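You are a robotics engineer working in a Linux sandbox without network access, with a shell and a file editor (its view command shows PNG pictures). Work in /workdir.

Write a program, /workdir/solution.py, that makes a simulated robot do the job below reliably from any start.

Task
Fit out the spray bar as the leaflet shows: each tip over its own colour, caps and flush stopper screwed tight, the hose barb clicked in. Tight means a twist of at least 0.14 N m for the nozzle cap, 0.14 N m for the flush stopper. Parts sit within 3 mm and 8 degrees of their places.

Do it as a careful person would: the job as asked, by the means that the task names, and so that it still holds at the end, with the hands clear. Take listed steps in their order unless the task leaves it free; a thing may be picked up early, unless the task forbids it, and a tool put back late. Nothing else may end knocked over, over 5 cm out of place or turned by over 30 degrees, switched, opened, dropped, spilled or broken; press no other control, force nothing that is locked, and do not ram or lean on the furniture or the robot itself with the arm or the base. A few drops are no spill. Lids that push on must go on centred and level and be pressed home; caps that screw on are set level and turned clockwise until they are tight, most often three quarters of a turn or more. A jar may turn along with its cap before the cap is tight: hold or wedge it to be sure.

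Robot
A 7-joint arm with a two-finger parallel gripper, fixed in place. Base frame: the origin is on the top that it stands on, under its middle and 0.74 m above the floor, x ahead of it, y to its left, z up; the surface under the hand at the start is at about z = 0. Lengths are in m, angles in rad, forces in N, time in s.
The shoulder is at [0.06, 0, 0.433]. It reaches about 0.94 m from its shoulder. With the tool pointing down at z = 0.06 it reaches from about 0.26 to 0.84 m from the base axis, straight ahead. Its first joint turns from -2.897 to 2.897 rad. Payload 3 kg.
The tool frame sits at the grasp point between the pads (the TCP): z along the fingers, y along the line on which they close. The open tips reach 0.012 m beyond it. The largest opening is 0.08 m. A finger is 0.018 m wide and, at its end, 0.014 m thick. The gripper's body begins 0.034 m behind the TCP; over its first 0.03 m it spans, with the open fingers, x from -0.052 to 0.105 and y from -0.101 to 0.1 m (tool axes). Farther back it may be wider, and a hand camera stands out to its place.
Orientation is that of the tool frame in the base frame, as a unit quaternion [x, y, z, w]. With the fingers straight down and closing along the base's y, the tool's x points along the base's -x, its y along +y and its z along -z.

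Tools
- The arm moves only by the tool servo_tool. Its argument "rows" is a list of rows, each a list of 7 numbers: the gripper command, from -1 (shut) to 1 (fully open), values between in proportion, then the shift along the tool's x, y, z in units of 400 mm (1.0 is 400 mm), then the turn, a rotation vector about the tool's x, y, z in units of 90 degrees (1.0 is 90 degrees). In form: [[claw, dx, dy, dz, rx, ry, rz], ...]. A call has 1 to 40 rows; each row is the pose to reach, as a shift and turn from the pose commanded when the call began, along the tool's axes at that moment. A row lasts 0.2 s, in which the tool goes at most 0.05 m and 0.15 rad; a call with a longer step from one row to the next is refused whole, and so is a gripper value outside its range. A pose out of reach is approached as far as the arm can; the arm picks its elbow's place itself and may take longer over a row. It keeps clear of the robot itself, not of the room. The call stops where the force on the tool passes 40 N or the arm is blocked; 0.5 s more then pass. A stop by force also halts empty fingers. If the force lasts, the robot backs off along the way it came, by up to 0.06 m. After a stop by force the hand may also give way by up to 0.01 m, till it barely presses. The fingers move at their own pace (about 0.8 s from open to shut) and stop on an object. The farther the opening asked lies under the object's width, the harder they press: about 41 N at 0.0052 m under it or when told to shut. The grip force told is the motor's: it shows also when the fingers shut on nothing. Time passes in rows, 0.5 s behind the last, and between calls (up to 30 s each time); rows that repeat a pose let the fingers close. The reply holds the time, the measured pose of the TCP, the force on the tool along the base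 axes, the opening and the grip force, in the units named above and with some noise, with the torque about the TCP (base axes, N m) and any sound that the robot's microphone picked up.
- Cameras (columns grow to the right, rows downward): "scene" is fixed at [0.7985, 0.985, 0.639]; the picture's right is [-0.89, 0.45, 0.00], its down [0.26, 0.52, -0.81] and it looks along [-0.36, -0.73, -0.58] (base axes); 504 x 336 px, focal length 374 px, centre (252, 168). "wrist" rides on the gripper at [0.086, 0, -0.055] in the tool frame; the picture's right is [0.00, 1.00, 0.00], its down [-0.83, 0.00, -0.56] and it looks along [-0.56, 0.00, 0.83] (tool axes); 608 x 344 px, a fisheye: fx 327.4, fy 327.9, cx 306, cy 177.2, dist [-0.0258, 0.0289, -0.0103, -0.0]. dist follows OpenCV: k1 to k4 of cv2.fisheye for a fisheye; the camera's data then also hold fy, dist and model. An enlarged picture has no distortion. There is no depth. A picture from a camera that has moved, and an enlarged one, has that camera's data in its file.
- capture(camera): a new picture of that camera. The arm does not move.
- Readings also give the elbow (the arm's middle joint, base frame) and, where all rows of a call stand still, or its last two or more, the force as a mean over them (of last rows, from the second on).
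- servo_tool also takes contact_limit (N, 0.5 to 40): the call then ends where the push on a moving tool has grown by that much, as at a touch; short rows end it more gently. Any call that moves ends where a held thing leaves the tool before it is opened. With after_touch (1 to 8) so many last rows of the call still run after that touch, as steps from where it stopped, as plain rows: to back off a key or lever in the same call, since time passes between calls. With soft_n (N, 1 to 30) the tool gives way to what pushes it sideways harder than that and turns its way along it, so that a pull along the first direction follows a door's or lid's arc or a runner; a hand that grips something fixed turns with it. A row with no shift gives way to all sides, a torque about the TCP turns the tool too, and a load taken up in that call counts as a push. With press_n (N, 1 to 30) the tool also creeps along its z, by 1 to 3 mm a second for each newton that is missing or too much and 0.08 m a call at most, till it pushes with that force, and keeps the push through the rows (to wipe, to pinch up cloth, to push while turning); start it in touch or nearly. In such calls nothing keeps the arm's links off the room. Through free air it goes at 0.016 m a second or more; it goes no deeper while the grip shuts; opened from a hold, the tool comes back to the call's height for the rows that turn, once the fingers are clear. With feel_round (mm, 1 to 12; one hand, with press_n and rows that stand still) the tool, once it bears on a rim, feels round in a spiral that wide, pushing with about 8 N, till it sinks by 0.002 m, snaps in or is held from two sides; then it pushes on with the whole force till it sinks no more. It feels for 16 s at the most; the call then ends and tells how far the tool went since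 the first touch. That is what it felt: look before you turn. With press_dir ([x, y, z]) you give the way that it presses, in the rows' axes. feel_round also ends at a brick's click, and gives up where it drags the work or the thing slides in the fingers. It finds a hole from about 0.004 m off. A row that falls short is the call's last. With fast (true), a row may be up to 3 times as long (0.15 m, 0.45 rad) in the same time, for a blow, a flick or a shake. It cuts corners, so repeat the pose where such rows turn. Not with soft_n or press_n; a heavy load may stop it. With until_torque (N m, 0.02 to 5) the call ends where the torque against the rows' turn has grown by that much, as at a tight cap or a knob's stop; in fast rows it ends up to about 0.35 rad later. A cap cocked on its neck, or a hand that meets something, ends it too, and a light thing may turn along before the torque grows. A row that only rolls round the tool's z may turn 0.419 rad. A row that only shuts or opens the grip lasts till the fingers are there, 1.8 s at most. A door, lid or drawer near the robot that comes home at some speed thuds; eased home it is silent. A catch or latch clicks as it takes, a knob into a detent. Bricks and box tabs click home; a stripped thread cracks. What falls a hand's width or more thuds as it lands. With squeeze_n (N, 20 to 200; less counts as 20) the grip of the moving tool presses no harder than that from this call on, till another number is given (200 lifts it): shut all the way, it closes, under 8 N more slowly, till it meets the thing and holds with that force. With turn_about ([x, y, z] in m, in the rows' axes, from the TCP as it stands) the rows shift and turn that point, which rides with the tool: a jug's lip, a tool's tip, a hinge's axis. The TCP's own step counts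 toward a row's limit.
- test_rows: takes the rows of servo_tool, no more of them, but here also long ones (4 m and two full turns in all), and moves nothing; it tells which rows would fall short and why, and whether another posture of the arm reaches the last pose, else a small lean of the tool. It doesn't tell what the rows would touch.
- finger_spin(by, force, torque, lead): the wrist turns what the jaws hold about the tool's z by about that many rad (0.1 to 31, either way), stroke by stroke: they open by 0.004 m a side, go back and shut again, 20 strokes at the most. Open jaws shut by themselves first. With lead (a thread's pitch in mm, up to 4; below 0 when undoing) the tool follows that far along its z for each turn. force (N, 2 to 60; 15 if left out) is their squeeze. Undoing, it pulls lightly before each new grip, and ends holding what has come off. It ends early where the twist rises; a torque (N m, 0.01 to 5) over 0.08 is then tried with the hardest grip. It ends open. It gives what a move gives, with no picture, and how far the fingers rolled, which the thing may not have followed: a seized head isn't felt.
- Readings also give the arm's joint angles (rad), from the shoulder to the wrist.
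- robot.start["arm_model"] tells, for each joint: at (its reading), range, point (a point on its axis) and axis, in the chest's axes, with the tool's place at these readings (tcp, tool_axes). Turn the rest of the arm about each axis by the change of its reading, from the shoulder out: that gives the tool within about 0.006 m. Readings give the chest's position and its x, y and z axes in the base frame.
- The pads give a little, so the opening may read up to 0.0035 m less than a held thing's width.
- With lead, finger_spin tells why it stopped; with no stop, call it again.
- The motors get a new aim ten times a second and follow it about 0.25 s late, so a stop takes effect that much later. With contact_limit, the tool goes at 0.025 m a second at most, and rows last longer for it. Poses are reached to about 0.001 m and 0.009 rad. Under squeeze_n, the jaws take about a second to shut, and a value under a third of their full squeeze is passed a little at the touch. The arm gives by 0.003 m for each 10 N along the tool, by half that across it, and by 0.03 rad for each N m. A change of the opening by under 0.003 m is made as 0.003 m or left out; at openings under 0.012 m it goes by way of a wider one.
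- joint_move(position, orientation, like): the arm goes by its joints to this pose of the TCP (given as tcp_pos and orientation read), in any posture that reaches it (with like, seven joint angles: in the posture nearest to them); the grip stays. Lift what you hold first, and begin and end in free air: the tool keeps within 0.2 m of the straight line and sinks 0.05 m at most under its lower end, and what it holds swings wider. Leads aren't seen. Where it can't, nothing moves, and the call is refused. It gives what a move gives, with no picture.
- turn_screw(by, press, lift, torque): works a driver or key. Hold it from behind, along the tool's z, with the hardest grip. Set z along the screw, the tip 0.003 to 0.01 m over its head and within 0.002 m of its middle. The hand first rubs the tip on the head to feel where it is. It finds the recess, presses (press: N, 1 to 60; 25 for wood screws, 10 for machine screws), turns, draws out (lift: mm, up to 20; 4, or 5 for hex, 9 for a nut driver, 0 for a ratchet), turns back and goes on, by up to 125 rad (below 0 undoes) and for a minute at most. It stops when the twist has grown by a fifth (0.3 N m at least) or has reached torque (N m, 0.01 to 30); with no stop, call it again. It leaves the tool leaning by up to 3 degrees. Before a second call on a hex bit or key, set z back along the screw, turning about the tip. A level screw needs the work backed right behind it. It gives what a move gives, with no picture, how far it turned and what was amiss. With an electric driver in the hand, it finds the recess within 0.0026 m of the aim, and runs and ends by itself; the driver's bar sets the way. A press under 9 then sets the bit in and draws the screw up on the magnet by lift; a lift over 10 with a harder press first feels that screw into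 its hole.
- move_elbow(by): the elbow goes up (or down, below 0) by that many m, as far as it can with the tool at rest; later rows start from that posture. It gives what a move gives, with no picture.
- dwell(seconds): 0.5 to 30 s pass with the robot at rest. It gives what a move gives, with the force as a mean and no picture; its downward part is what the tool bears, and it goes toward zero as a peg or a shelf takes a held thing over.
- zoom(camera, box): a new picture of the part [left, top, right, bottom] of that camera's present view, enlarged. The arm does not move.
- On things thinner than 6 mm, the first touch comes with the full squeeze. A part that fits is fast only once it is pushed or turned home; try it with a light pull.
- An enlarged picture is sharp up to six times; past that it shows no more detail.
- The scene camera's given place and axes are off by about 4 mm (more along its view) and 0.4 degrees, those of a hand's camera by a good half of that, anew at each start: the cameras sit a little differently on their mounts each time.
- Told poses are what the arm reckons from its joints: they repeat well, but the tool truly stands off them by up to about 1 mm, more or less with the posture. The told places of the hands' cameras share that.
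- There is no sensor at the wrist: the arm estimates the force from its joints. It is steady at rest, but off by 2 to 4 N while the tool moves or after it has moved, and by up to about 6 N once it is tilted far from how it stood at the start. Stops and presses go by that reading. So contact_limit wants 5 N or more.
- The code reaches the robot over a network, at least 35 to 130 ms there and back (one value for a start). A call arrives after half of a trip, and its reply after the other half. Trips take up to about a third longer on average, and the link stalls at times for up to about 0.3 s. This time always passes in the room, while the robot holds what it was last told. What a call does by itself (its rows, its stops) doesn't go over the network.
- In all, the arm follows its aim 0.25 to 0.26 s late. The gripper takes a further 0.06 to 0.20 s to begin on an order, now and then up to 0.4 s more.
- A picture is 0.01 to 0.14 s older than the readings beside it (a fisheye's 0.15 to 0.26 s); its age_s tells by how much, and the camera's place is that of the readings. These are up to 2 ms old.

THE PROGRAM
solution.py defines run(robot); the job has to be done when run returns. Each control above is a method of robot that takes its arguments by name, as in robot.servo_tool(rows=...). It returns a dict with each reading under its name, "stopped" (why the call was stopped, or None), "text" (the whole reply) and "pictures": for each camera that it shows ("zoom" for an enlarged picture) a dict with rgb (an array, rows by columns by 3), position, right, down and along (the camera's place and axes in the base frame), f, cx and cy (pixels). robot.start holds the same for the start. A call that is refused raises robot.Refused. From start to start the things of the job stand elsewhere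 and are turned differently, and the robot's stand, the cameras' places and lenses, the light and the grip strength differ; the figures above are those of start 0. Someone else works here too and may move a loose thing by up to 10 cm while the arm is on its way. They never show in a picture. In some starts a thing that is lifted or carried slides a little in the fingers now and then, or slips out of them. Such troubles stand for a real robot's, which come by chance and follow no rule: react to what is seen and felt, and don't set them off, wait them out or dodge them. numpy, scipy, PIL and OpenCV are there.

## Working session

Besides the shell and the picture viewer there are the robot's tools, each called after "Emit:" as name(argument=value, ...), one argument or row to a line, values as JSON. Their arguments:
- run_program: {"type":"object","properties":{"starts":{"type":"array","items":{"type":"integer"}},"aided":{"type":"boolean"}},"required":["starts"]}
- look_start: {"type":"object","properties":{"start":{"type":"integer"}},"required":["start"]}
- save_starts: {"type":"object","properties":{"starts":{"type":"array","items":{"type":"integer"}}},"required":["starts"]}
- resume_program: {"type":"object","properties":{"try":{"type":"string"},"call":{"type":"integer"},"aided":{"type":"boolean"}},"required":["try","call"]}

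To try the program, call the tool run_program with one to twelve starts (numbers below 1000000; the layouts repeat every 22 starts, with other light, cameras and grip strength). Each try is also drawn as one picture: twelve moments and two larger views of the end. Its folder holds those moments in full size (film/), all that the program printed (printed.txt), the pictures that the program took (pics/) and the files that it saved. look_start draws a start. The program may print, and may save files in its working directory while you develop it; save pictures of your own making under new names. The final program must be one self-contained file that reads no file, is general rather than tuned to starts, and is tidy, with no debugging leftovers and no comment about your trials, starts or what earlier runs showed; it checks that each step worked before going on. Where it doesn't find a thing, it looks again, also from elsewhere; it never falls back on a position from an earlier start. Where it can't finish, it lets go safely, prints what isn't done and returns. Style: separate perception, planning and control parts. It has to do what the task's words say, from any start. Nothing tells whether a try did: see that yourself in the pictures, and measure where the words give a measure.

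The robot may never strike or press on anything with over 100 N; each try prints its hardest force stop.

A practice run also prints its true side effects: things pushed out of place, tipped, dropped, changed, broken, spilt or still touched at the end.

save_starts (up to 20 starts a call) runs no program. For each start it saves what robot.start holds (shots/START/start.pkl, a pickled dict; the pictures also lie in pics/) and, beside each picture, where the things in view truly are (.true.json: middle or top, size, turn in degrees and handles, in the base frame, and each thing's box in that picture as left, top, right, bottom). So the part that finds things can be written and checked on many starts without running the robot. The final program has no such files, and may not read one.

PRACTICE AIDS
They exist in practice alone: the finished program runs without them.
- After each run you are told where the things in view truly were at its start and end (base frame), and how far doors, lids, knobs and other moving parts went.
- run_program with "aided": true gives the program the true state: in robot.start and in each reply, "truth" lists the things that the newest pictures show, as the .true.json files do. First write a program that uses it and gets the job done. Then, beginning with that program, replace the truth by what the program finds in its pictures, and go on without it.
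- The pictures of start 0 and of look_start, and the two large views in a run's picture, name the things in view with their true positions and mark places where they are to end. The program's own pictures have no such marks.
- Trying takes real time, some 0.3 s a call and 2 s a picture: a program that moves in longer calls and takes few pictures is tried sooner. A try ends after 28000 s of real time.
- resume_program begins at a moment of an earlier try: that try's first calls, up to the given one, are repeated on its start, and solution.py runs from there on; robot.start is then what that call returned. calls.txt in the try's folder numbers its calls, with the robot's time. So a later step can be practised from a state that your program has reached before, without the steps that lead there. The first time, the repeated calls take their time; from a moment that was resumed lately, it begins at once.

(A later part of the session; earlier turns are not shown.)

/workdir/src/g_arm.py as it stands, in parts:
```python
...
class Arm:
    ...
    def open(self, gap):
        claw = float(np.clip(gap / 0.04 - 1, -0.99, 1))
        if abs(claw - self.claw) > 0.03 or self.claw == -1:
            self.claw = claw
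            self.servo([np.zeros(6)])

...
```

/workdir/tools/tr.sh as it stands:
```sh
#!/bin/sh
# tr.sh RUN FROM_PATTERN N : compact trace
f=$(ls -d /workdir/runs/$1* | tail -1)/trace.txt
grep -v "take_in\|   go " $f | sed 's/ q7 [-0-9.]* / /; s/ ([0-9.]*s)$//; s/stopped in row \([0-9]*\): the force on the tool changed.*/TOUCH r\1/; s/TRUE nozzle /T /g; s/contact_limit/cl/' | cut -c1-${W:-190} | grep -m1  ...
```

Emit:
run_program(
  starts=[88,89,90,91,92,93],
  aided=true,
)

```text
start 88: the program ran to its end; ended at 524 s after 268 calls; force stops 0; side effects: sb seal2 is still touched; picture: runs/023_start88/film.png
truly, at the start (base frame, m): nozzle strainer middle [0.694, 0.371, 0.017], turned -89.0 degrees; rubber seal middle [0.682, 0.548, 0.017], turned -135.0 degrees; green nozzle tip middle [0.196, -0.02, 0.013], turned 160.0 degrees; nozzle strainer middle [0.632, 0.335, 0.017], turned 43.0 degrees; rubber seal middle [0.647, 0.513, 0.017], turned -135.0 degrees; purple nozzle tip middle [0.368, 0.1, 0.008], turned -150.0 degrees; nozzle strainer middle [0.48, 0.233, 0.017], turned 107.0 degrees; rubber seal middle [0.612, 0.477, 0.017], turned -135.0 degrees; yellow nozzle tip middle [0.41, 0.168, 0.008], turned 42.0 degrees; nozzle cap middle [0.253, -0.091, 0.01], turned 83.0 degrees; nozzle cap middle [0.246, 0.192, 0.01], turned -120.0 degrees; nozzle cap middle [0.427, 0.087, 0.01], turned 28.0 degrees; hose barb middle [0.38, 0.376, 0.009], turned -170.0 degrees; flush stopper middle [0.473, 0.451, 0.008], turned 131.0 degrees
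truly, at the end (base frame, m): rubber seal middle [0.338, 0.382, 0.008], turned 85.0 degrees; green nozzle tip middle [0.196, -0.02, 0.013], turned 160.0 degrees; rubber seal middle [0.371, 0.209, 0.081], turned -148.0 degrees; purple nozzle tip middle [0.368, 0.1, 0.008], turned -150.0 degrees; nozzle strainer middle [0.498, 0.336, 0.071], turned 120.0 degrees; rubber seal middle [0.613, 0.478, 0.163], turned -142.0 degrees; yellow nozzle tip middle [0.41, 0.168, 0.008], turned 42.0 degrees; nozzle cap middle [0.253, -0.091, 0.01], turned 83.0 degrees; nozzle cap middle [0.246, 0.192, 0.01], turned -120.0 degrees; nozzle cap middle [0.427, 0.087, 0.01], turned 28.0 degrees; hose barb middle [0.38, 0.376, 0.009], turned -170.0 degrees; flush stopper middle [0.473, 0.451, 0.008], turned 131.0 degrees; leaflet middle [0.682, 0.124, 0.133], turned -138.0 degrees
strainer, middle nozzle: the fingers missed it
seal, first nozzle: no free way leads there
seal, middle nozzle: it doesn't go in
seal, middle nozzle: it isn't where it was
seal, middle nozzle: no free way leads there
Giving up: dev abort
Not done: seal (middle nozzle), seal (third nozzle), yellow tip (first nozzle), purple tip (middle nozzle), green tip (third nozzle), cap (first nozzle), cap (middle nozzle), cap (third nozzle), hose barb (IN), flush stopper (FLUSH)
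real 707 s views 89

start 89: the program ran to its end; ended at 900 s after 482 calls; force stops 0; side effects: none; picture: runs/023_start89/film.png
truly, at the start (base frame, m): nozzle strainer middle [0.575, 0.583, 0.017], turned -137.0 degrees; green nozzle tip middle [0.406, 0.008, 0.008], turned 60.0 degrees; nozzle strainer middle [0.571, 0.378, 0.017], turned -78.0 degrees; purple nozzle tip middle [0.325, 0.006, 0.008], turned 106.0 degrees; nozzle strainer middle [0.684, 0.267, 0.017], turned -87.0 degrees; yellow nozzle tip middle [0.225, -0.231, 0.008], turned -157.0 degrees; nozzle cap middle [0.362, -0.132, 0.01], turned 114.0 degrees; nozzle cap middle [0.4, -0.077, 0.01], turned -38.0 degrees; nozzle cap middle [0.46, 0.032, 0.01], turned -172.0 degrees; hose barb middle [0.465, -0.052, 0.009], turned -97.0 degrees; flush stopper middle [0.297, 0.219, 0.008], turned 14.0 degrees
truly, at the end (base frame, m): purple nozzle tip middle [0.47, 0.166, 0.09], turned 152.0 degrees; yellow nozzle tip middle [0.406, 0.102, 0.09], turned -21.0 degrees; nozzle cap middle [0.407, 0.102, 0.078], turned 165.0 degrees; nozzle cap middle [0.534, 0.23, 0.078], turned -16.0 degrees; nozzle cap middle [0.47, 0.166, 0.078], turned -149.0 degrees; hose barb middle [0.589, 0.285, 0.071], turned 120.0 degrees; flush stopper middle [0.351, 0.047, 0.067], turned 180.0 degrees; orange nozzle tip middle [0.284, -0.091, 0.019], turned -135.0 degrees; leaflet middle [0.661, -0.097, 0.133], turned -131.0 degrees
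strainer, middle nozzle: the fingers missed it
The spray bar is fitted out.
real 1091 s views 113

start 90: the program ran to its end; ended at 877 s after 490 calls; force stops 0; side effects: none; picture: runs/023_start90/film.png
truly, at the start (base frame, m): green nozzle tip middle [0.196, -0.117, 0.008], turned -52.0 degrees; nozzle strainer middle [0.545, -0.055, 0.017], turned -101.0 degrees; purple nozzle tip middle [0.3, -0.281, 0.008], turned -54.0 degrees; nozzle strainer middle [0.359, -0.267, 0.017], turned -36.0 degrees; yellow nozzle tip middle [0.233, -0.307, 0.008], turned -39.0 degrees; nozzle cap middle [0.31, -0.375, 0.01], turned 87.0 degrees; nozzle cap middle [0.441, -0.054, 0.01], turned 125.0 degrees; nozzle cap middle [0.211, -0.399, 0.01], turned 109.0 degrees; hose barb middle [0.662, -0.3, 0.009], turned 93.0 degrees; flush stopper middle [0.458, -0.136, 0.008], turned -81.0 degrees; orange nozzle tip middle [0.137, -0.265, 0.019], turned 180.0 degrees; measuring jug middle [-0.07, -0.62, 0.073], turned 163.0 degrees; leaflet middle [0.513, -0.557, 0.133], turned -170.0 degrees
truly, at the end (base frame, m): purple nozzle tip middle [0.45, -0.215, 0.09], turned -54.0 degrees; yellow nozzle tip middle [0.36, -0.215, 0.09], turned 8.0 degrees; nozzle cap middle [0.45, -0.215, 0.078], turned 119.0 degrees; nozzle cap middle [0.36, -0.215, 0.078], turned 120.0 degrees; nozzle cap middle [0.54, -0.215, 0.078], turned 151.0 degrees; hose barb middle [0.618, -0.215, 0.071], turned 75.0 degrees; flush stopper middle [0.282, -0.215, 0.067], turned 0.0 degrees; orange nozzle tip middle [0.137, -0.265, 0.019], turned 180.0 degrees; leaflet middle [0.513, -0.557, 0.133], turned -170.0 degrees
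The spray bar is fitted out.
real 1094 s views 114

start 91: the program ran to its end; ended at 1257 s after 631 calls; force stops 0; side effects: none; picture: runs/023_start91/film.png
truly, at the start (base frame, m): nozzle strainer middle [0.578, 0.519, 0.017], turned 98.0 degrees; rubber seal middle [0.753, 0.477, 0.017], turned -135.0 degrees; green nozzle tip middle [0.482, 0.04, 0.008], turned -177.0 degrees; nozzle strainer middle [0.525, 0.326, 0.017], turned 85.0 degrees; rubber seal middle [0.718, 0.442, 0.017], turned -135.0 degrees; purple nozzle tip middle [0.256, -0.178, 0.008], turned 99.0 degrees; nozzle strainer middle [0.494, 0.285, 0.017], turned -125.0 degrees; rubber seal middle [0.682, 0.406, 0.017], turned -135.0 degrees; yellow nozzle tip middle [0.49, 0.104, 0.008], turned -173.0 degrees; nozzle cap middle [0.372, 0.254, 0.01], turned 111.0 degrees; nozzle cap middle [0.311, 0.089, 0.01], turned -127.0 degrees; nozzle cap middle [0.388, -0.137, 0.01], turned -83.0 degrees; hose barb middle [0.444, 0.331, 0.009], turned 56.0 degrees; flush stopper middle [0.426, -0.048, 0.008], turned -171.0 degrees; leaflet middle [0.663, -0.083, 0.133], turned -138.0 degrees; orange nozzle tip middle [0.32, -0.055, 0.019], turned -135.0 degrees
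truly, at the end (base frame, m): green nozzle tip middle [0.569, 0.265, 0.09], turned -175.0 degrees; purple nozzle tip middle [0.505, 0.202, 0.09], turned 130.0 degrees; yellow nozzle tip middle [0.442, 0.138, 0.09], turned -160.0 degrees; nozzle cap middle [0.442, 0.138, 0.078], turned 91.0 degrees; nozzle cap middle [0.569, 0.265, 0.078], turned -149.0 degrees; nozzle cap middle [0.506, 0.201, 0.078], turned -3.0 degrees; hose barb middle [0.624, 0.32, 0.071], turned 88.0 degrees; flush stopper middle [0.506, -0.019, 0.008], turned 55.0 degrees; leaflet middle [0.663, -0.083, 0.133], turned -138.0 degrees; orange nozzle tip middle [0.32, -0.055, 0.019], turned -135.0 degrees
strainer, third nozzle: the fingers missed it
cap, first nozzle: stopped on the way: the held thing left the tool; the commanded pose is now the measured one
flush stopper, FLUSH: it can't be taken so that it fits
flush stopper, FLUSH: it can't be taken so that it fits
flush stopper, FLUSH: it can't be taken so that it fits
Giving up: dev abort
Not done: flush stopper (FLUSH)
real 1596 s views 153

start 92: the program ran to its end; ended at 952 s after 493 calls; force stops 0; side effects: none; picture: runs/023_start92/film.png
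truly, at the start (base frame, m): nozzle strainer middle [0.637, 0.569, 0.017], turned -58.0 degrees; rubber seal middle [0.718, 0.442, 0.017], turned -135.0 degrees; green nozzle tip middle [0.4, -0.096, 0.008], turned -55.0 degrees; nozzle strainer middle [0.513, 0.325, 0.017], turned 29.0 degrees; rubber seal middle [0.682, 0.406, 0.017], turned -135.0 degrees; purple nozzle tip middle [0.211, -0.199, 0.008], turned -101.0 degrees; nozzle strainer middle [0.432, 0.264, 0.017], turned 174.0 degrees; rubber seal middle [0.647, 0.371, 0.017], turned -135.0 degrees; yellow nozzle tip middle [0.526, -0.024, 0.008], turned -100.0 degrees; nozzle cap middle [0.261, 0.204, 0.01], turned 90.0 degrees; nozzle cap middle [0.38, 0.024, 0.01], turned 38.0 degrees; nozzle cap middle [0.448, -0.013, 0.01], turned 48.0 degrees; hose barb middle [0.86, 0.233, 0.009], turned 116.0 degrees; flush stopper middle [0.614, 0.153, 0.008], turned -70.0 degrees; leaflet middle [0.733, -0.062, 0.133], turned -136.0 degrees; orange nozzle tip middle [0.284, -0.091, 0.019], turned -135.0 degrees
truly, at the end (base frame, m): green nozzle tip middle [0.534, 0.23, 0.09], turned -10.0 degrees; yellow nozzle tip middle [0.407, 0.102, 0.09], turned -69.0 degrees; nozzle cap middle [0.407, 0.102, 0.078], turned 77.0 degrees; nozzle cap middle [0.534, 0.23, 0.078], turned 60.0 degrees; nozzle cap middle [0.47, 0.166, 0.078], turned 80.0 degrees; hose barb middle [0.589, 0.285, 0.071], turned 30.0 degrees; flush stopper middle [0.351, 0.047, 0.067], turned -180.0 degrees; orange nozzle tip middle [0.284, -0.091, 0.019], turned -135.0 degrees; leaflet middle [0.733, -0.062, 0.133], turned -136.0 degrees
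hose barb, IN: it isn't where it was
The spray bar is fitted out.
real 1169 s views 117

start 93: the program ran to its end; ended at 1262 s after 649 calls; force stops 0; side effects: none; picture: runs/023_start93/film.png
truly, at the start (base frame, m): nozzle strainer middle [0.416, 0.452, 0.017], turned -64.0 degrees; rubber seal middle [0.682, 0.548, 0.017], turned -135.0 degrees; green nozzle tip middle [0.287, 0.277, 0.008], turned -111.0 degrees; nozzle strainer middle [0.523, 0.61, 0.017], turned -57.0 degrees; rubber seal middle [0.647, 0.513, 0.017], turned -135.0 degrees; purple nozzle tip middle [0.365, 0.062, 0.008], turned -9.0 degrees; nozzle strainer middle [0.687, 0.259, 0.017], turned -59.0 degrees; rubber seal middle [0.612, 0.477, 0.017], turned -135.0 degrees; yellow nozzle tip middle [0.35, 0.31, 0.008], turned -21.0 degrees; nozzle cap middle [0.468, 0.103, 0.01], turned -123.0 degrees; nozzle cap middle [0.334, -0.021, 0.01], turned 146.0 degrees; nozzle cap middle [0.26, 0.125, 0.01], turned -126.0 degrees; hose barb middle [0.699, 0.424, 0.009], turned -54.0 degrees; flush stopper middle [0.447, 0.402, 0.008], turned -57.0 degrees; leaflet middle [0.666, 0.029, 0.133], turned -137.0 degrees; orange nozzle tip middle [0.249, 0.016, 0.019], turned -135.0 degrees
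truly, at the end (base frame, m): green nozzle tip middle [0.499, 0.336, 0.09], turned -124.0 degrees; purple nozzle tip middle [0.435, 0.273, 0.09], turned 23.0 degrees; yellow nozzle tip middle [0.371, 0.208, 0.09], turned -31.0 degrees; nozzle cap middle [0.371, 0.209, 0.078], turned -90.0 degrees; nozzle cap middle [0.499, 0.336, 0.078], turned -166.0 degrees; nozzle cap middle [0.435, 0.272, 0.078], turned 45.0 degrees; hose barb middle [0.554, 0.391, 0.071], turned 106.0 degrees; flush stopper middle [0.316, 0.153, 0.067], turned 30.0 degrees; orange nozzle tip middle [0.249, 0.016, 0.019], turned -135.0 degrees; leaflet middle [0.666, 0.029, 0.133], turned -137.0 degrees
hose barb, IN: it doesn't go in
flush stopper, FLUSH: it can't be taken so that it fits
flush stopper, FLUSH: it can't be taken so that it fits
The spray bar is fitted out.
real 1580 s views 151
```

```bash
cd /workdir; ls runs/023_start89; W=230 tools/tr.sh 023_start88 "do seal first" 110 | grep -v "   #.*joint"
```

```text
calls.txt
film
film.png
log.pkl
pics
printed.txt
solution.py
trace.txt
>> do seal first nozzle
     #152 view 50
     #154 view 51
   examine <seal [610.  480.   13.3] fl11.9 tilt0 yaw0 m0.87> -> <seal [611.2 478.4  17.4] fl16.0 tilt0 yaw-1 m0.97>
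>> pick <seal [611.2 478.4  17.4] fl16.0 tilt0 yaw-1 m0.97> chain
     #155 servo 1  t298 [612.6 480.7 102.4] F [2.4, 0.7, -4.9] Mz -0.03 gap 28.6  
     #158 view 52 TRUE rubber seal [0.612, 0.477, 0.017] tilt0 yaw-135.0 z[0.015, 0.018]
   fit [<view 52>] <seal [611.4 478.3  17.4] fl15.9 tilt1 yaw-1 m1.00> moved [ 0.2 -0.1 -0. ]
     #159 servo 20 {'cl': 7} t306 [611.6 478.6  25.8] F [0.7, -0.4, -1.2] Mz -0.08 gap 28.6  
   feel_along [[611.4 478.3  85.9] [611.4 478.3  25.9]] -> 0.0000
     #160 servo 1 {'squeeze_n': 20} t307 [611.8 478.4  25.8] F [0.8, -0.5, -1.2] Mz -0.08 gap 15.0  
     #161 servo 6  t309 [611.3 478.   85.6] F [1.3, -1.0, -2.7] Mz -0.02 gap 15.0  
     #162 view 53 TRUE rubber seal [0.612, 0.477, 0.078] tilt8 yaw-137.0 z[0.075, 0.081]
   in hand <seal [612.5 477.8  78.7] fl75.9 tilt9 yaw-1 m1.00> moved [-1.5 -0.6 -1.5] [-8.6 -1.9  0. ]
>> put [371.2 209.2  78.7] first nozzle
  ! go Setback no free way leads there
  ! put Setback no free way leads there
>> empty_hand 
>> lay_down 
  ! go Setback no free way leads there
  ! lay_down Setback no free way leads there
>> scan [0.6113 0.478  0.0856]
     #163 servo 1  t313 [611.5 478.1  85.5] F [1.2, -1.0, -2.6] Mz -0.02 gap 79.9  
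     #165 view 54
     #167 view 55
     #169 view 56
   examine <seal [648.2 512.1  13.4] fl12.0 tilt0 yaw1 m0.98> -> <seal [646.4 514.4  17.7] fl16.2 tilt0 yaw-1 m0.97>
>> pick <seal [646.4 514.4  17.7] fl16.2 tilt0 yaw-1 m0.97> chain
     #170 servo 1  t331 [649.1 513.1 102.5] F [1.9, -1.5, -2.5] Mz -0.07 gap 29.9  
     #173 view 57 TRUE rubber seal [0.647, 0.513, 0.017] tilt0 yaw-135.0 z[0.015, 0.018]
   fit [<view 57>] <seal [645.9 513.5  17.6] fl16.0 tilt1 yaw-1 m1.00> moved [-0.5 -0.9 -0.1]
     #174 servo 20 {'cl': 7} t338 [648.6 512.8  26.9] F [3.8, -1.0, -1.0] Mz -0.06 gap 29.9  
   feel_along [[648.  513.1  86.7] [648.  513.1  26.7]] -> 0.0000
     #175 servo 1 {'squeeze_n': 20} t340 [648.5 512.8  26.7] F [4.0, -1.0, -1.1] Mz -0.06 gap 15.6  
     #176 servo 6  t341 [647.4 512.4  86.4] F [2.2, -0.4, -2.2] Mz -0.15 gap 15.6  
     #177 view 58 TRUE rubber seal [0.646, 0.512, 0.078] tilt7 yaw-134.0 z[0.075, 0.08]
   in hand <seal [646.1 512.1  78.5] fl76.1 tilt6 yaw-2 m1.00> moved [-1.7 -0.5 -0.9] [ 6.5 -0.9 -0.1]
>> put [371.2 209.2  78.7] first nozzle
     #180 view 59 TRUE rubber seal [0.371, 0.21, 0.13] tilt1 yaw-146.0 z[0.128, 0.132]
   in hand <seal [371.5 209.  131.2] fl129.7 tilt0 yaw-15 m0.98> moved [ 0.1 -0.1  0.1] [-0.1  0.   0.1]
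     #181 servo 18 {'cl': 9} t351 [372.6 208.8  96.7] F [1.5, 0.5, -2.3] Mz -0.05 gap 15.6  ['TOUCH r18
   feel_along [[372.3 208.5 139.1] [372.3 208.5  93.6]] 0.0116 9 -> 0.0031
     #182 servo 4  t352 [372.2 208.  139.2] F [-0.6, 0.7, -3.7] Mz -0.08 gap 15.6  
     #183 view 60 TRUE rubber seal [0.37, 0.21, 0.13] tilt1 yaw-147.0 z[0.129, 0.132]
   in hand <seal [371.1 208.8 131.2] fl129.7 tilt0 yaw-15 m0.98> moved [-0. -0.  0.] [-0.  -0.1 -0.1]
     #184 servo 18 {'cl': 9} t357 [373.6 207.9  96.4] F [2.6, 0.3, -2.7] Mz -0.04 gap 15.6  ['TOUCH r18
   feel_along [[373.4 208.  139.1] [373.4 208.   93.6]] 0.0116 9 -> 0.0028
     #185 servo 4  t358 [372.8 207.7 138.9] F [1.4, -0.2, -4.9] Mz 0.02 gap 15.6  
     #186 view 61 TRUE rubber seal [0.371, 0.209, 0.13] tilt1 yaw-147.0 z[0.128, 0.131]
   in hand <seal [371.7 208.4 130.9] fl129.4 tilt0 yaw-15 m1.00> moved [-0. -0.  0.] [0.1 0.  0. ]
     #187 servo 18 {'cl': 9} t363 [371.1 209.2  97. ] F [3.7, 0.4, -2.1] Mz 0.01 gap 15.6  ['TOUCH r18
   feel_along [[371.2 209.  139.1] [371.2 209.   93.6]] 0.0116 9 -> 0.0034
     #188 servo 4  t365 [370.7 208.4 138.9] F [2.5, -0.6, -3.7] Mz -0.07 gap 15.6  
     #189 view 62 TRUE rubber seal [0.369, 0.21, 0.13] tilt4 yaw-146.0 z[0.128, 0.132]
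   in hand <seal [369.6 209.1 131. ] fl129.4 tilt1 yaw-14 m0.98> moved [ 0.  -0.  -0.1] [-0.5 -0.8 -1.2]
     #190 servo 18 {'cl': 9} t369 [372.5 209.6  97. ] F [1.6, -1.7, -1.5] Mz 0.06 gap 15.6  ['TOUCH r18
   feel_along [[372.9 209.6 139.1] [372.9 209.6  93.6]] 0.0116 9 -> 0.0034
     #191 servo 4  t371 [373.9 208.7 138.8] F [2.1, -1.0, -4.9] Mz -0.05 gap 15.6  
     #192 view 63 TRUE rubber seal [0.372, 0.211, 0.13] tilt3 yaw-147.0 z[0.128, 0.132]
   in hand <seal [372.6 209.5 131. ] fl129.5 tilt0 yaw-14 m0.98> moved [ 0.1 -0.  -0. ] [-0.3 -0.6 -0.9]
     #193 servo 18 {'cl': 9} t375 [372.1 206.9  93.7] F [1.5, -2.5, -1.8] Mz 0.11 gap 15.6  
   feel_along [[372.1 207.3 138.8] [372.1 207.3  93.3]] 0.0116 9 -> 0.0000
     #194 servo 1  t377 [372.1 206.9  93.7] F [1.5, -2.3, -1.9] Mz 0.12 gap 23.8  
     #195 servo 5  t378 [373.1 206.7 138.5] F [2.1, 0.5, -3.2] Mz 0.02 gap 23.8  
>> check_seat <seal [371.2 209.2  80.1] fl78.7 tilt0 yaw-15 m1.00> first nozzle
     #196 view 64 T strainer [0.371, 0.209, 0.071] tilt0 yaw-37.0 z[0.054, 0.087] TRUE rubber seal [0.371, 0.209, 0.081] tilt0 yaw-148.0 z[0.079, 0.082]
   paint_agrees <view 64> <strainer [371.2 209.2  70.2] fl53.7 tilt0 yaw60 m0.99> [[Piece [434.6 273.1  -0.3]] [Piece [434.6 273.1  -0.3]] [Piece [434.6 273.1  -0.3]]] -> float32
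   paint_agrees <view 64> <strainer [371.2 209.2  70.2] fl53.7 tilt0 yaw60 m0.99> [[Piece [434.6 273.1  -0.3]] [Piece [434.6 273.1  -0.3]] [Piece [434.6 273.1  -0.3]]] -> float32
   sits_right <view 64> <seal [371.2 209.2  80.1] fl78.7 tilt0 yaw-15 m1.00> Site -> <seal [371.2 209.2  80.1] fl78.7 tilt0 yaw-15 m1.00>
>> do seal middle nozzle
     #199 view 65
     #201 view 66
   examine <seal [683.5 550.3  16.1] fl14.6 tilt0 yaw2 m0.93> -> <seal [681.9 549.2  17.2] fl15.7 tilt0 yaw-1 m0.92>
>> pick <seal [681.9 549.2  17.2] fl15.7 tilt0 yaw-1 m0.92> chain
     #202 servo 1  t391 [648.6 548.9  97.8] F [1.8, -2.6, 0.3] Mz 0.14 gap 28.6  
     #205 view 67
   fit [<view 67>] <seal [682.6 548.7  17.2] fl15.6 tilt1 yaw-1 m1.00> moved [ 0.8 -0.6  0. ]
     #206 servo 20 {'cl': 7} t398 [683.4 549.1  26.8] F [2.1, -1.1, -3.3] Mz 0.1 gap 28.6  
   feel_along [[683.7 549.   87. ] [683.7 549.   27. ]] -> 0.0000
     #207 servo 1 {'squeeze_n': 20} t399 [683.4 549.1  26.8] F [2.0, -1.1, -3.2] Mz 0.1 gap 15.3  
     #208 servo 6  t401 [683.6 548.8  87.4] F [1.3, -0.9, -3.3] Mz 0.06 gap 15.3  
     #209 view 68 TRUE rubber seal [0.682, 0.548, 0.078] tilt5 yaw-136.0 z[0.076, 0.081]
   in hand <seal [683.4 548.3  79.4] fl77.2 tilt4 yaw-3 m1.00> moved [-1.1 -0.4 -1.2] [ 4.9  0.2 -0.1]
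>> put [434.9 273.1  78.8] middle nozzle
     #212 view 69 TRUE rubber seal [0.433, 0.273, 0.131] tilt0 yaw-88.0 z[0.13, 0.133]
   in hand <seal [434.6 273.1 131.4] fl129.9 tilt0 yaw45 m1.00> moved [ 0.  -0.1  0. ] [-0.1 -0.   0. ]
     #213 servo 18 {'cl': 9} t411 [435.5 273.5  96.9] F [1.4, -0.1, -1.6] Mz 0.08 gap 15.3  ['TOUCH r18
   feel_along [[435.1 273.3 139.3] [435.1 273.3  93.8]] 0.0116 9 -> 0.0031
     #214 servo 4  t412 [434.4 273.5 139.6] F [3.6, 0.9, -3.1] Mz 0.24 gap 15.3  
     #215 view 70 TRUE rubber seal [0.433, 0.273, 0.131] tilt0 yaw-87.0 z[0.129, 0.132]
   in hand <seal [434.2 273.3 131.5] fl130.0 tilt0 yaw45 m1.00> moved [ 0.  -0.1  0. ] [-0.  0.  0.]
     #216 servo 18 {'cl': 9} t417 [435.4 274.6  97.1] F [3.5, 2.1, -1.4] Mz 0.1 gap 15.3  ['TOUCH r18
   feel_along [[435.5 274.4 139.3] [435.5 274.4  93.8]] 0.0116 9 -> 0.0033
     #217 servo 4  t418 [434.7 273.9 138.6] F [2.4, 0.4, -3.6] Mz 0.05 gap 15.3  
     #218 view 71 TRUE rubber seal [0.433, 0.273, 0.13] tilt1 yaw-88.0 z[0.128, 0.132]
   in hand <seal [434.6 273.7 130.5] fl129.0 tilt0 yaw45 m1.00> moved [-0. -0. -0.] [-0. -0.  0.]
     #219 servo 18 {'cl': 9} t423 [434.3 271.7  96.9] F [3.4, 1.0, -1.9] Mz 0.14 gap 15.3  ['TOUCH r18
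   feel_along [[434.5 272.2 139.3] [434.5 272.2  93.8]] 0.0116 9 -> 0.0031
```

View /workdir/runs/023_start89/film.png

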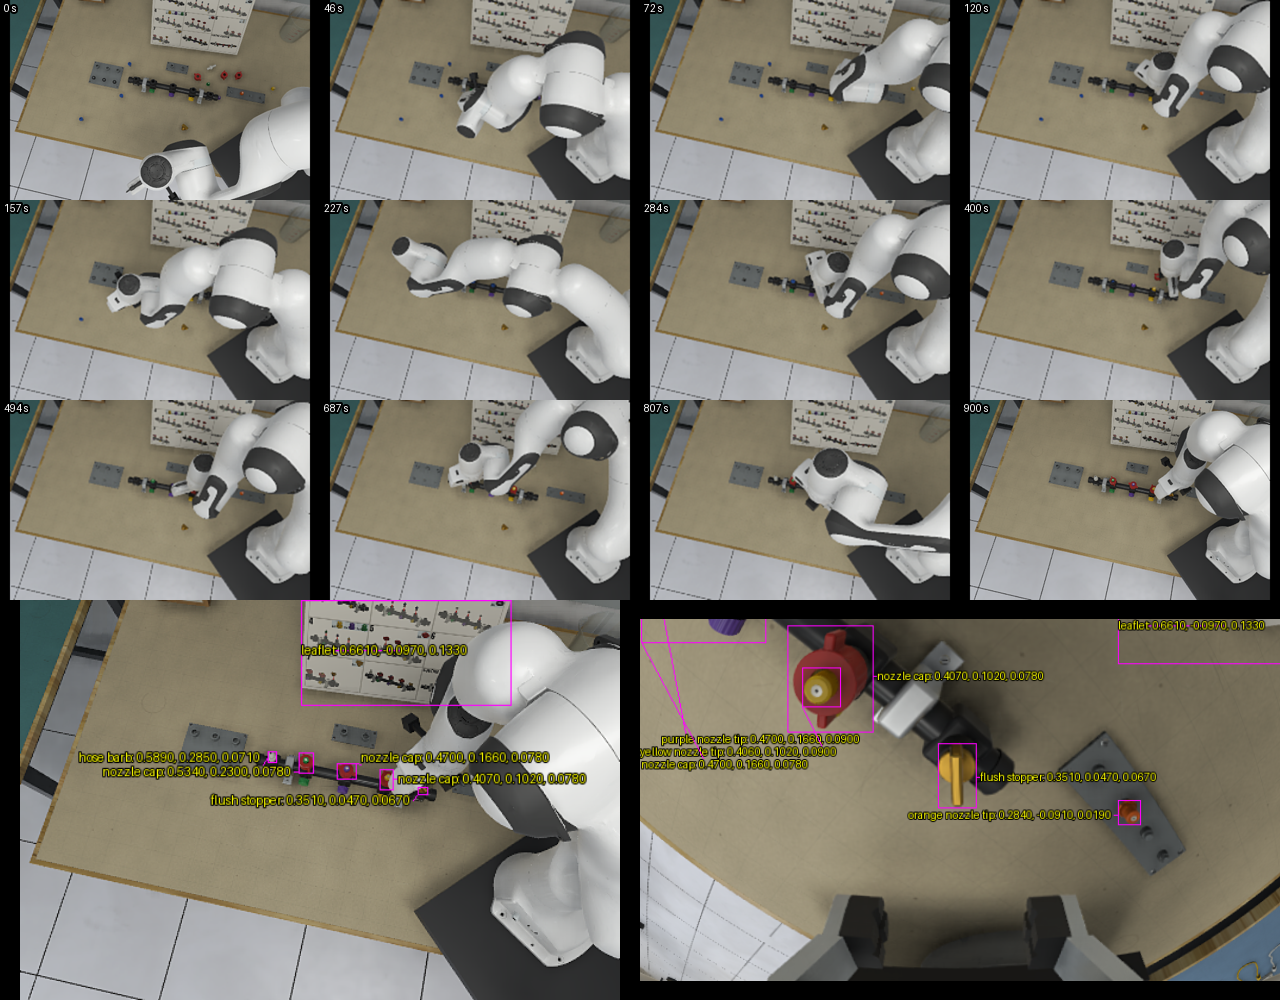

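```bash
cd /workdir; cat > tools/sum.py <<'E'
"""sum.py RUNPREFIX : one line per try with the nudges per put, setbacks, calibration"""
import glob,re,sys
for r in sorted(glob.glob('/workdir/runs/%s*'%sys.argv[1])):
    L=open(r+'/trace.txt').read().split('\n'); out=[]; cur=None; cal=''
    for l in L:
        if l.startswith('   calib'): cal=l[8:]
        if l.startswith('>> do '): out.append('|'+l[6:10].strip()); cur=None
        elif l.startswith('>> put'): out.append(0); cur='put'
        elif l.startswith('>> lay_down'): out.append('L'); cur=None
        elif l.startswith('>> pat_down'): out.append('P'); cur=None
        elif l.startswith('>> empty_hand'): out.append('!'); cur=None
        elif l.startswith('>> '): cur=None
        elif cur=='put' and l.startswith('   feel_along'): out[-1]+=1
    print(r[-9:],' '.join(map(str,out)).replace('|','/ '))
    if len(sys.argv)>2: print('    ',cal)
E
python3 tools/sum.py 023 c; for s in 88 89 90 91 92 93; do echo $s; grep -A12 ">> pick" runs/023_start$s/trace.txt | grep "in hand" | sed 's/.*<\(....\).*moved \(\[[^]]*\]\).*/\1\2/' | tr -s ' ' | tr '\n' ' '; echo; done; grep -B8 "missed it" runs/023_start{88,89,91}/trace.txt -h | grep -v "joint\|  go " | cut -c1-220
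```

```text
3_start88 / stra 2 / stra ! L 1 / stra 5 / seal 0 ! L 5 / seal 7 ! L ! 0 L
      12 bar [434.6 273.1  -0.3] 45.19 mount [-1.6  0.4  1.7] [1.3 7.2 1.9] res [1.7 2. ]
3_start89 / stra 1 / stra ! 1 / stra 1 / seal 1 / seal 1 / seal 1 / yell 1 / purp 1 / gree 1 / cap 1 / cap 1 / cap 1 / hose 3 / flus 1
      12 bar [470.3 166.7   0.2] 45.06 mount [ 2.4  0.6 -0.6] [-1.1 -2.5  2.8] res [0.8 0.9]
3_start90 / stra 1 / stra 1 / stra 1 / seal 1 / seal 1 P / seal 1 / yell 1 / purp 1 / gree 1 / cap 1 / cap 1 / cap 1 / hose 3 / flus L 1
      12 bar [ 450.1 -214.8   -0. ] -0.01 mount [-0.4  2.5  3.1] [ 3.2  0.8 -1.8] res [2.  0.6]
3_start91 / stra 1 / stra 1 / stra ! 1 / seal 1 / seal 1 / seal 1 / yell 1 / purp 1 / gree 1 / cap 0 ! 1 / cap L L 1 / cap 1 / hose 1 / flus L L L ! L L L ! L L L
      12 bar [505.7 201.4   0. ] 45.01 mount [ 1.2 -0.2  0.6] [-1.9 -0.3 -3.3] res [0.9 1.4]
3_start92 / stra 1 / stra 1 / stra 1 / seal 1 / seal 1 / seal 1 / yell 1 / purp 1 / gree 1 / cap 1 / cap 1 / cap 1 / hose ! 1 / flus L 1
      12 bar [470.2 166.3  -0.2] 44.98 mount [-1.5  0.9 -2.5] [ 4.6 -1.   0.2] res [1.3 1.1]
3_start93 / stra 1 / stra 3 / stra 1 / seal 3 / seal 1 / seal 1 P / yell 1 / purp 1 / gree 1 / cap 1 / cap 1 / cap 1 / hose L 7 ! L 2 / flus L L L ! L L L ! 1
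      12 bar [435.1 271.6  -0.5] 44.92 mount [0.8 1.2 1.7] [ 1.4 -6.  -2.9] res [1.2 1.2]
88
stra[-1.6 -0.4 -0.5] stra[-0.7 -0.7 -0.3] stra[-0.7 -0.5 -0.5] stra[-0.9 -0.5 -0.3] seal[-1.5 -0.6 -1.5] seal[-1.7 -0.5 -0.9] seal[-1.1 -0.4 -1.2] seal[ 0.5 -0.6 -2.9] 
89
stra[0.5 0.2 0.1] stra[-0.1 0.3 0. ] stra[-0.1 0.5 -0.1] seal[-0.4 0.2 -0. ] seal[-1.5 0.2 -0.8] seal[-1. 0.3 -0.3] yell[-0. 0.3 0.1] purp[-0.4 0.3 0. ] gree[0. 0.3 0.1] cap [ 0.2 0.3 -0. ] cap [ 0. 0.3 -0.1] cap [0.8 0.3 0. ] hose[-0.3 0.3 -0.2] flus[-0.1 0.3 -0. ] 
90
stra[-0. -0.4 0.1] stra[-0. -0. 0.] stra[0.1 0.2 0. ] seal[-0.6 0. -0.8] seal[-0.5 0.1 -0.1] seal[-1.6 0.1 -0.8] yell[-0. 0. 0.2] purp[-0.1 0.1 0.1] gree[-0.4 -0. -0. ] cap [0.3 0. 0. ] cap [ 0. -0. -0.1] cap [0.2 0. 0. ] hose[0.1 0.1 0. ] flus[0. 0.5 0. ] flus[0. 0.1 0. ] 
91
stra[ 0.6 -0.2 0.1] stra[ 0.4 -0.1 0.1] stra[ 0.2 -0. 0.1] seal[-0.2 -0.2 0. ] seal[-0.1 -0.3 0.1] seal[-0.5 -0.2 -0.1] yell[ 0.8 -0.2 0.4] purp[-0.1 -0.2 0.1] gree[-0.3 -0.1 -0. ] cap [ 0.3 -0.2 0. ] cap [ 0. -0.2 -0. ] cap [ 0.3 -0.1 0.4] cap [ 0. 0. -0.1] cap [-1.9 0. -0.6] cap [ 0.5 -0.2 -0. ] hose[ 0.1 -0.2 -0. ] flus[ 0. -0.2 0.1] flus[-0.2 -0.1 -0. ] flus[-1.2 -0.1 -0.4] flus[-0.3 -0.1 -0. ] flus[-0.2 -0.1 0.1] flus[-0.3 -0.1 -0. ] flus[-1. -0.1 -0.3] flus[-0.4 -0.2 0. ] flus[ 0.1 -0.1 0.1] 
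92
stra[ 0.1 -0. 0.1] stra[-0.2 0.3 -0.1] stra[-0.4 0.3 -0.1] seal[0.2 0.2 0.1] seal[-0.7 0.2 -0.1] seal[-0.6 0.2 -0.2] yell[-0.3 0.2 0. ] purp[0. 0.2 0.1] gree[0. 0.3 0.1] cap [-0.2 0.2 -0.2] cap [-0. 0.2 -0.1] cap [ 0.2 0.2 -0.1] hose[0.1 0.2 0. ] flus[-0.1 0.2 0.1] flus[-0.1 0.2 -0. ] 
93
stra[0.5 0.3 0.1] stra[0.4 0.2 0.1] stra[0.2 0.3 0.1] seal[-1.1 0.2 -1. ] seal[0.7 0.3 0.3] seal[-1.5 0.3 -0.4] yell[-0.3 0.3 0. ] purp[-0.1 0.3 0. ] gree[0.1 0.3 0.2] cap [ 0.1 0.2 -0.2] cap [ 0.2 0.3 -0.1] cap [ 0. 0.2 -0.1] hose[0.7 0.2 0.3] hose[ 0.5 0.1 -3.2] hose[ 0. 0.3 -0.1] flus[0.2 0.8 0.1] flus[1.7 1. 0.4] flus[-0.1 0.2 0. ] flus[-0.1 0.3 0.1] flus[-0.4 0.4 -0.1] flus[0.2 0.3 0.1] flus[0.1 0.3 0. ] 
     #70 view 27 TRUE nozzle strainer [0.632, 0.335, 0.017] tilt0 yaw43.0 z[0.0, 0.033]
   fit [<view 27>] <strainer [632.1 336.   16.4] fl-0.2 tilt1 yaw6 m0.95> moved [0.4 1.  0.1]
     #71 servo 20 {'contact_limit': 7} t154 [631.9 336.4  38.7] F [3.3, -0.3, -2.1] Mz -0.04 gap 19.7 q7 -0.49   (2.7s)
   feel_along [[632.1 336.   98.3] [632.1 336.   38.3]] -> 0.0000 (2.7s)
     #72 servo 1 {'squeeze_n': 200} t155 [631.9 336.4  38.6] F [3.4, -0.2, -1.9] Mz -0.04 gap 0.0 q7 -0.49   (1.2s)
     #73 servo 1  t156 [631.9 336.4  38.6] F [3.2, -0.2, -1.9] Mz -0.04 gap 20.1 q7 -0.49   (0.6s)
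     #74 servo 6  t158 [631.7 335.5  98.3] F [3.1, 0.7, -3.1] Mz -0.03 gap 20.1 q7 -0.51   (1.1s)
  ! pick Setback the fingers missed it
--
     #65 view 25 TRUE nozzle strainer [0.571, 0.378, 0.017] tilt0 yaw-78.0 z[0.0, 0.033]
   fit [<view 25>] <strainer [571.5 379.   16.7] fl0.2 tilt0 yaw2 m0.97> moved [0.3 0.3 0. ]
     #66 servo 20 {'contact_limit': 7} t140 [571.5 379.4  38.6] F [-0.5, -0.3, 1.7] Mz -0.1 gap 19.8 q7 -0.063   (2.6s)
   feel_along [[571.5 379.   98.7] [571.5 379.   38.7]] -> 0.0000 (2.6s)
     #67 servo 1 {'squeeze_n': 200} t141 [571.4 379.4  38.6] F [-0.7, -0.4, 1.7] Mz -0.09 gap 0.0 q7 -0.063   (1.2s)
     #68 servo 1  t142 [571.4 379.4  38.5] F [-0.8, -0.5, 1.5] Mz -0.1 gap 19.9 q7 -0.063   (0.6s)
     #69 servo 5  t144 [570.9 378.8  98.7] F [-1.4, -1.0, 0.0] Mz -0.12 gap 19.9 q7 -0.061   (1.0s)
  ! pick Setback the fingers missed it
--
     #85 view 31 TRUE nozzle strainer [0.578, 0.519, 0.017] tilt0 yaw98.0 z[0.0, 0.033]
   fit [<view 31>] <strainer [578.4 519.1  16.6] fl0.1 tilt0 yaw-6 m0.97> moved [0.5 0.4 0. ]
     #86 servo 20 {'contact_limit': 7} t168 [578.3 519.1  38.4] F [2.0, -1.9, 2.0] Mz 0.02 gap 20.5 q7 -0.771   (2.7s)
   feel_along [[578.4 519.1  98.6] [578.4 519.1  38.6]] -> 0.0000 (2.7s)
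     #87 servo 1 {'squeeze_n': 200} t170 [578.3 519.1  38.4] F [2.1, -1.9, 1.9] Mz 0.02 gap 0.0 q7 -0.771   (1.6s)
     #88 servo 1  t171 [578.3 519.1  38.4] F [2.2, -1.7, 2.0] Mz 0.01 gap 20.0 q7 -0.771   (0.6s)
     #89 servo 5  t172 [578.4 518.7  98.7] F [0.8, -2.9, 0.6] Mz -0.13 gap 20.0 q7 -0.768   (1.0s)
  ! pick Setback the fingers missed it
```

```bash
cd /workdir; for s in 88 89 91; do grep -A14 "missed it" runs/023_start$s/trace.txt | grep "TRUE\|examine" | cut -c1-260; echo; done; grep -B8 -A12 "isn't where" runs/023_start92/trace.txt | grep "TRUE\|examine\|fit\|isn" | cut -c1-260;  echo; grep -B6 -A16 "left the tool" runs/023_start91/trace.txt | grep -v "  go \|take_in"| cut -c1-260 | head -40
```

```text
   examine <strainer [631.7 335.1  16.3] fl-0.3 tilt0 yaw6 m0.85> -> None (3.1s)

   examine <strainer [571.2 378.7  16.7] fl0.2 tilt0 yaw2 m0.87> -> None (3.1s)

   examine <strainer [578.  518.7  16.6] fl0.1 tilt0 yaw-6 m0.87> -> None (3.2s)

   examine <hose barb [860.5 234.6   8.5] fl-0.5 tilt90 yaw116 m0.91> -> <hose barb [860.5 233.3   8.8] fl-0.2 tilt90 yaw116 m0.88> (13.1s)
   fit [<view 96>] <hose barb [860.5 233.3   8.8] fl-0.2 tilt90 yaw116 m0.00> moved [0. 0. 0.]
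  ! pick Setback it isn't where it was
   examine <hose barb [860.5 233.3   8.8] fl-0.2 tilt90 yaw116 m0.88> -> None (4.1s)

   feel_along [[ 387.8 -137.9   79.2] [ 387.8 -137.9   19.2]] -> 0.0000 (2.9s)
     #237 servo 1 {'squeeze_n': 200} t439 [ 388.2 -137.8   18.8] F [3.1, -1.2, 2.9] Mz 0.01 gap 28.6 q7 0.723   (2.0s)
     #238 servo 6  t441 [ 387.1 -137.8   79.2] F [3.0, -1.4, -0.5] Mz -0.02 gap 28.6 q7 0.717   (3.1s)
     #239 view 79
   in hand <cap [ 386.7 -137.5   70.6] fl60.5 tilt0 yaw97 m0.97> moved [ 0.3 -0.2  0. ] [-0.2 -0.2 -0.4] (0.0s)
>> put [442.1 137.9  72. ] first nozzle
     #240 joint 0  t444 [445.  125.9 132.7] F [1.7, 0.1, 2.8] Mz -0.11 gap 0.0 q7 1.098 qerr0.04 ['stopped: the held thing left the tool; the commanded pose is now the measured one'] (4.0s)
  ! go Setback stopped on the way: the held thing left the tool; the commanded pose is now the measured one
  ! put Setback stopped on the way: the held thing left the tool; the commanded pose is now the measured one
>> empty_hand 
>> scan [0.445  0.1259 0.1327]
     #241 servo 1  t446 [445.1 125.8 132.6] F [1.3, 0.2, 3.2] Mz -0.09 gap 80.1 q7 1.098   (1.4s)
     #242 joint 0  t449 [448.4 129.8 269.3] F [2.6, -1.7, 0.9] Mz -0.27 gap 80.1 q7 -0.421 qerr0.03  (2.3s)
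     #243 view 80
     #244 joint 0  t454 [375.5 256.4  98. ] F [2.8, -1.5, 1.2] Mz 0.1 gap 80.1 q7 0.0 qerr0.01  (3.1s)
     #245 view 81
     #246 joint 0  t460 [368.9 254.7  96.5] F [3.2, 0.1, 2.6] Mz -0.1 gap 80.1 q7 -2.269 qerr0.22  (3.7s)
     #247 view 82
   examine <cap [372.6 254.6  11.6] fl1.6 tilt0 yaw111 m0.91> -> <cap [372.3 254.3  10.1] fl0.1 tilt0 yaw111 m0.90> (15.5s)
```

```bash
cd /workdir; W=230 tools/tr.sh 023_start89 "do hose" 40 | grep -v "   #.*joint"; W=250 tools/tr.sh 023_start91 "do flush" 60 | grep -v "   #.*joint\|   #.*servo"
```

```text
>> do hose barb IN
     #383 view 97
     #385 view 98
   examine <hose barb [466.5 -51.8   8.2] fl-0.8 tilt90 yaw-97 m0.86> -> <hose barb [465.7 -51.4   9.2] fl0.1 tilt90 yaw-97 m0.90>
>> pick <hose barb [465.7 -51.4   9.2] fl0.1 tilt90 yaw-97 m0.90> chain
     #386 servo 1  t720 [467.6 -55.   95. ] F [-1.0, -1.8, -1.1] Mz -0.04 gap 30.1  
     #389 view 99 TRUE hose barb [0.465, -0.052, 0.009] tilt90 yaw-97.0 z[0.0, 0.018]
   fit [<view 99>] <hose barb [465.5 -51.1   9.1] fl-0.0 tilt89 yaw-97 m0.97> moved [-0.2  0.4 -0. ]
     #390 servo 20 {'cl': 7} t729 [466.  -46.9  14.9] F [-0.4, -0.7, 1.1] Mz 0.07 gap 30.1  
   feel_along [[466.  -46.9  75.1] [466.  -46.9  15.1]] -> 0.0000
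     #391 servo 1 {'squeeze_n': 200} t730 [466.  -46.9  14.8] F [-0.3, -0.6, 1.6] Mz 0.07 gap 16.6  
     #392 servo 5  t732 [465.1 -46.5  74.7] F [-0.8, 0.6, 0.1] Mz -0.16 gap 16.6  
     #393 view 100
   in hand <hose barb [464.3 -50.3  69.2] fl60.1 tilt89 yaw-97 m0.88> moved [-0.3  0.3 -0.2] [-0.  -0.2  0.2]
>> put [588.9 285.6  49.2] IN
     #397 view 101
   in hand <hose barb [589.2 285.5 121.2] fl98.2 tilt0 yaw30 m0.96> moved [ 0.1  0.  -0.1] [ 0.  -0.1 -0.1]
     #398 servo 21 {'cl': 9} t744 [586.6 290.3  79.1] F [-4.4, 4.2, -1.2] Mz 0.38 gap 16.6  ['TOUCH r18
   feel_along [[586.4 290.5 117.3] [586.4 290.5  70.8]] 0.0175 9 -> 0.0083
     #399 servo 4  t745 [586.  290.  116.9] F [-3.2, 4.0, -2.7] Mz 0.16 gap 16.6  
     #400 view 102
   in hand <hose barb [588.5 285.2 120.9] fl97.9 tilt0 yaw30 m0.96> moved [ 0.1 -0.  -0. ] [0.  0.  0.1]
     #401 servo 21 {'cl': 9} t750 [586.  291.1  79.8] F [-3.7, 2.8, -1.8] Mz 0.46 gap 16.6  ['TOUCH r18
   feel_along [[585.8 291.5 117.3] [585.8 291.5  70.8]] 0.0175 9 -> 0.0090
     #402 servo 4  t751 [585.7 291.6 117. ] F [-1.9, 4.0, -3.0] Mz 0.09 gap 16.6  
     #403 view 103
   in hand <hose barb [588.1 286.8 121. ] fl98.0 tilt0 yaw30 m0.96> moved [ 0.1  0.  -0. ] [ 0.  0. -0.]
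     #404 servo 21 {'cl': 9} t757 [586.5 289.8  71.2] F [-3.6, 4.0, -0.4] Mz 0.28 gap 16.6  
   feel_along [[587.1 289.3 117.7] [587.1 289.3  71.2]] 0.0175 9 -> 0.0000
     #405 servo 1  t758 [586.4 289.8  71.1] F [-3.8, 4.2, -1.4] Mz 0.29 gap 24.6  
     #406 servo 5  t759 [586.5 290.1 117.9] F [-2.8, 4.3, -2.2] Mz 0.19 gap 24.6  
>> check_seat <hose barb [588.9 285.6  72.2] fl49.2 tilt0 yaw30 m1.00> IN
     #407 view 104
   fit [<view 104>] <hose barb [588.8 285.5  72.6] fl49.5 tilt1 yaw31 m1.00> moved [-0.1 -0.   0.3]
   sits_right <view 104> <hose barb [588.9 285.6  72.2] fl49.2 tilt0 yaw30 m1.00> Site -> <hose barb [588.9 285.6  72.2] fl49.2 tilt0 yaw31 m1.00>
>> do flush stopper FLUSH
     #471 view 117
     #473 view 118
   examine <flush stopper [426.7 -50.1   1.3] fl-7.4 tilt114 yaw97 m0.77> -> <flush stopper [426.3 -47.7   8.8] fl0.0 tilt114 yaw99 m0.81>
>> pick <flush stopper [426.3 -47.7   8.8] fl0.0 tilt114 yaw99 m0.81> generator
     #477 view 119 TRUE flush stopper [0.426, -0.048, 0.008] tilt114 yaw-171.0 z[-0.006, 0.023]
   fit [<view 119>] <flush stopper [426.3 -48.    8.7] fl-0.0 tilt114 yaw99 m0.99> moved [ 0.1 -0.3 -0.1]
   feel_along [[426.3 -48.   73.4] [426.3 -48.   13.4]] -> 0.0000
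     #481 view 120
   in hand <flush stopper [426.3 -48.2  68.6] fl59.9 tilt114 yaw99 m0.87> moved [ 0.  -0.2  0.1] [-0.1 -0.1 -0.2]
>> lay_down 
   feel_along [[505.9 -18.4  58.5] [505.9 -18.4  13. ]] -> 0.0000
     #488 view 121
     #491 view 122
   examine <flush stopper [505.7 -18.6   8.8] fl0.0 tilt114 yaw-36 m1.00> -> <flush stopper [506.1 -18.4   8.7] fl-0.0 tilt114 yaw-36 m0.94>
>> pick <flush stopper [506.1 -18.4   8.7] fl-0.0 tilt114 yaw-36 m0.94> generator
     #495 view 123 TRUE flush stopper [0.506, -0.018, 0.008] tilt114 yaw54.0 z[-0.006, 0.023]
   fit [<view 123>] <flush stopper [506.  -18.2   8.6] fl-0.1 tilt114 yaw-36 m0.98> moved [-0.1  0.2 -0.1]
   feel_along [[493.8  -9.4  79.4] [493.8  -9.4  19.4]] -> 0.0000
     #499 view 124
   in hand <flush stopper [505.5 -18.2  68.3] fl59.6 tilt114 yaw-35 m1.00> moved [-0.2 -0.1 -0. ] [ 0.   0.  -0.4]
>> lay_down 
   feel_along [[493.6  -9.6  64.6] [493.6  -9.6  19.1]] -> 0.0000
     #506 view 125
     #509 view 126
   examine <flush stopper [505.7 -18.6   8.7] fl0.0 tilt114 yaw-36 m1.00> -> <flush stopper [506.1 -18.4   8.7] fl0.0 tilt114 yaw-36 m0.94>
>> pick <flush stopper [506.1 -18.4   8.7] fl0.0 tilt114 yaw-36 m0.94> generator
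     #513 view 127 TRUE flush stopper [0.506, -0.018, 0.008] tilt114 yaw54.0 z[-0.006, 0.023]
   fit [<view 127>] <flush stopper [506.7 -19.5   8.7] fl-0.0 tilt114 yaw-36 m0.99> moved [ 0.5 -1.1  0. ]
   feel_along [[494.5 -10.7  79.5] [494.5 -10.7  19.5]] -> 0.0000
```

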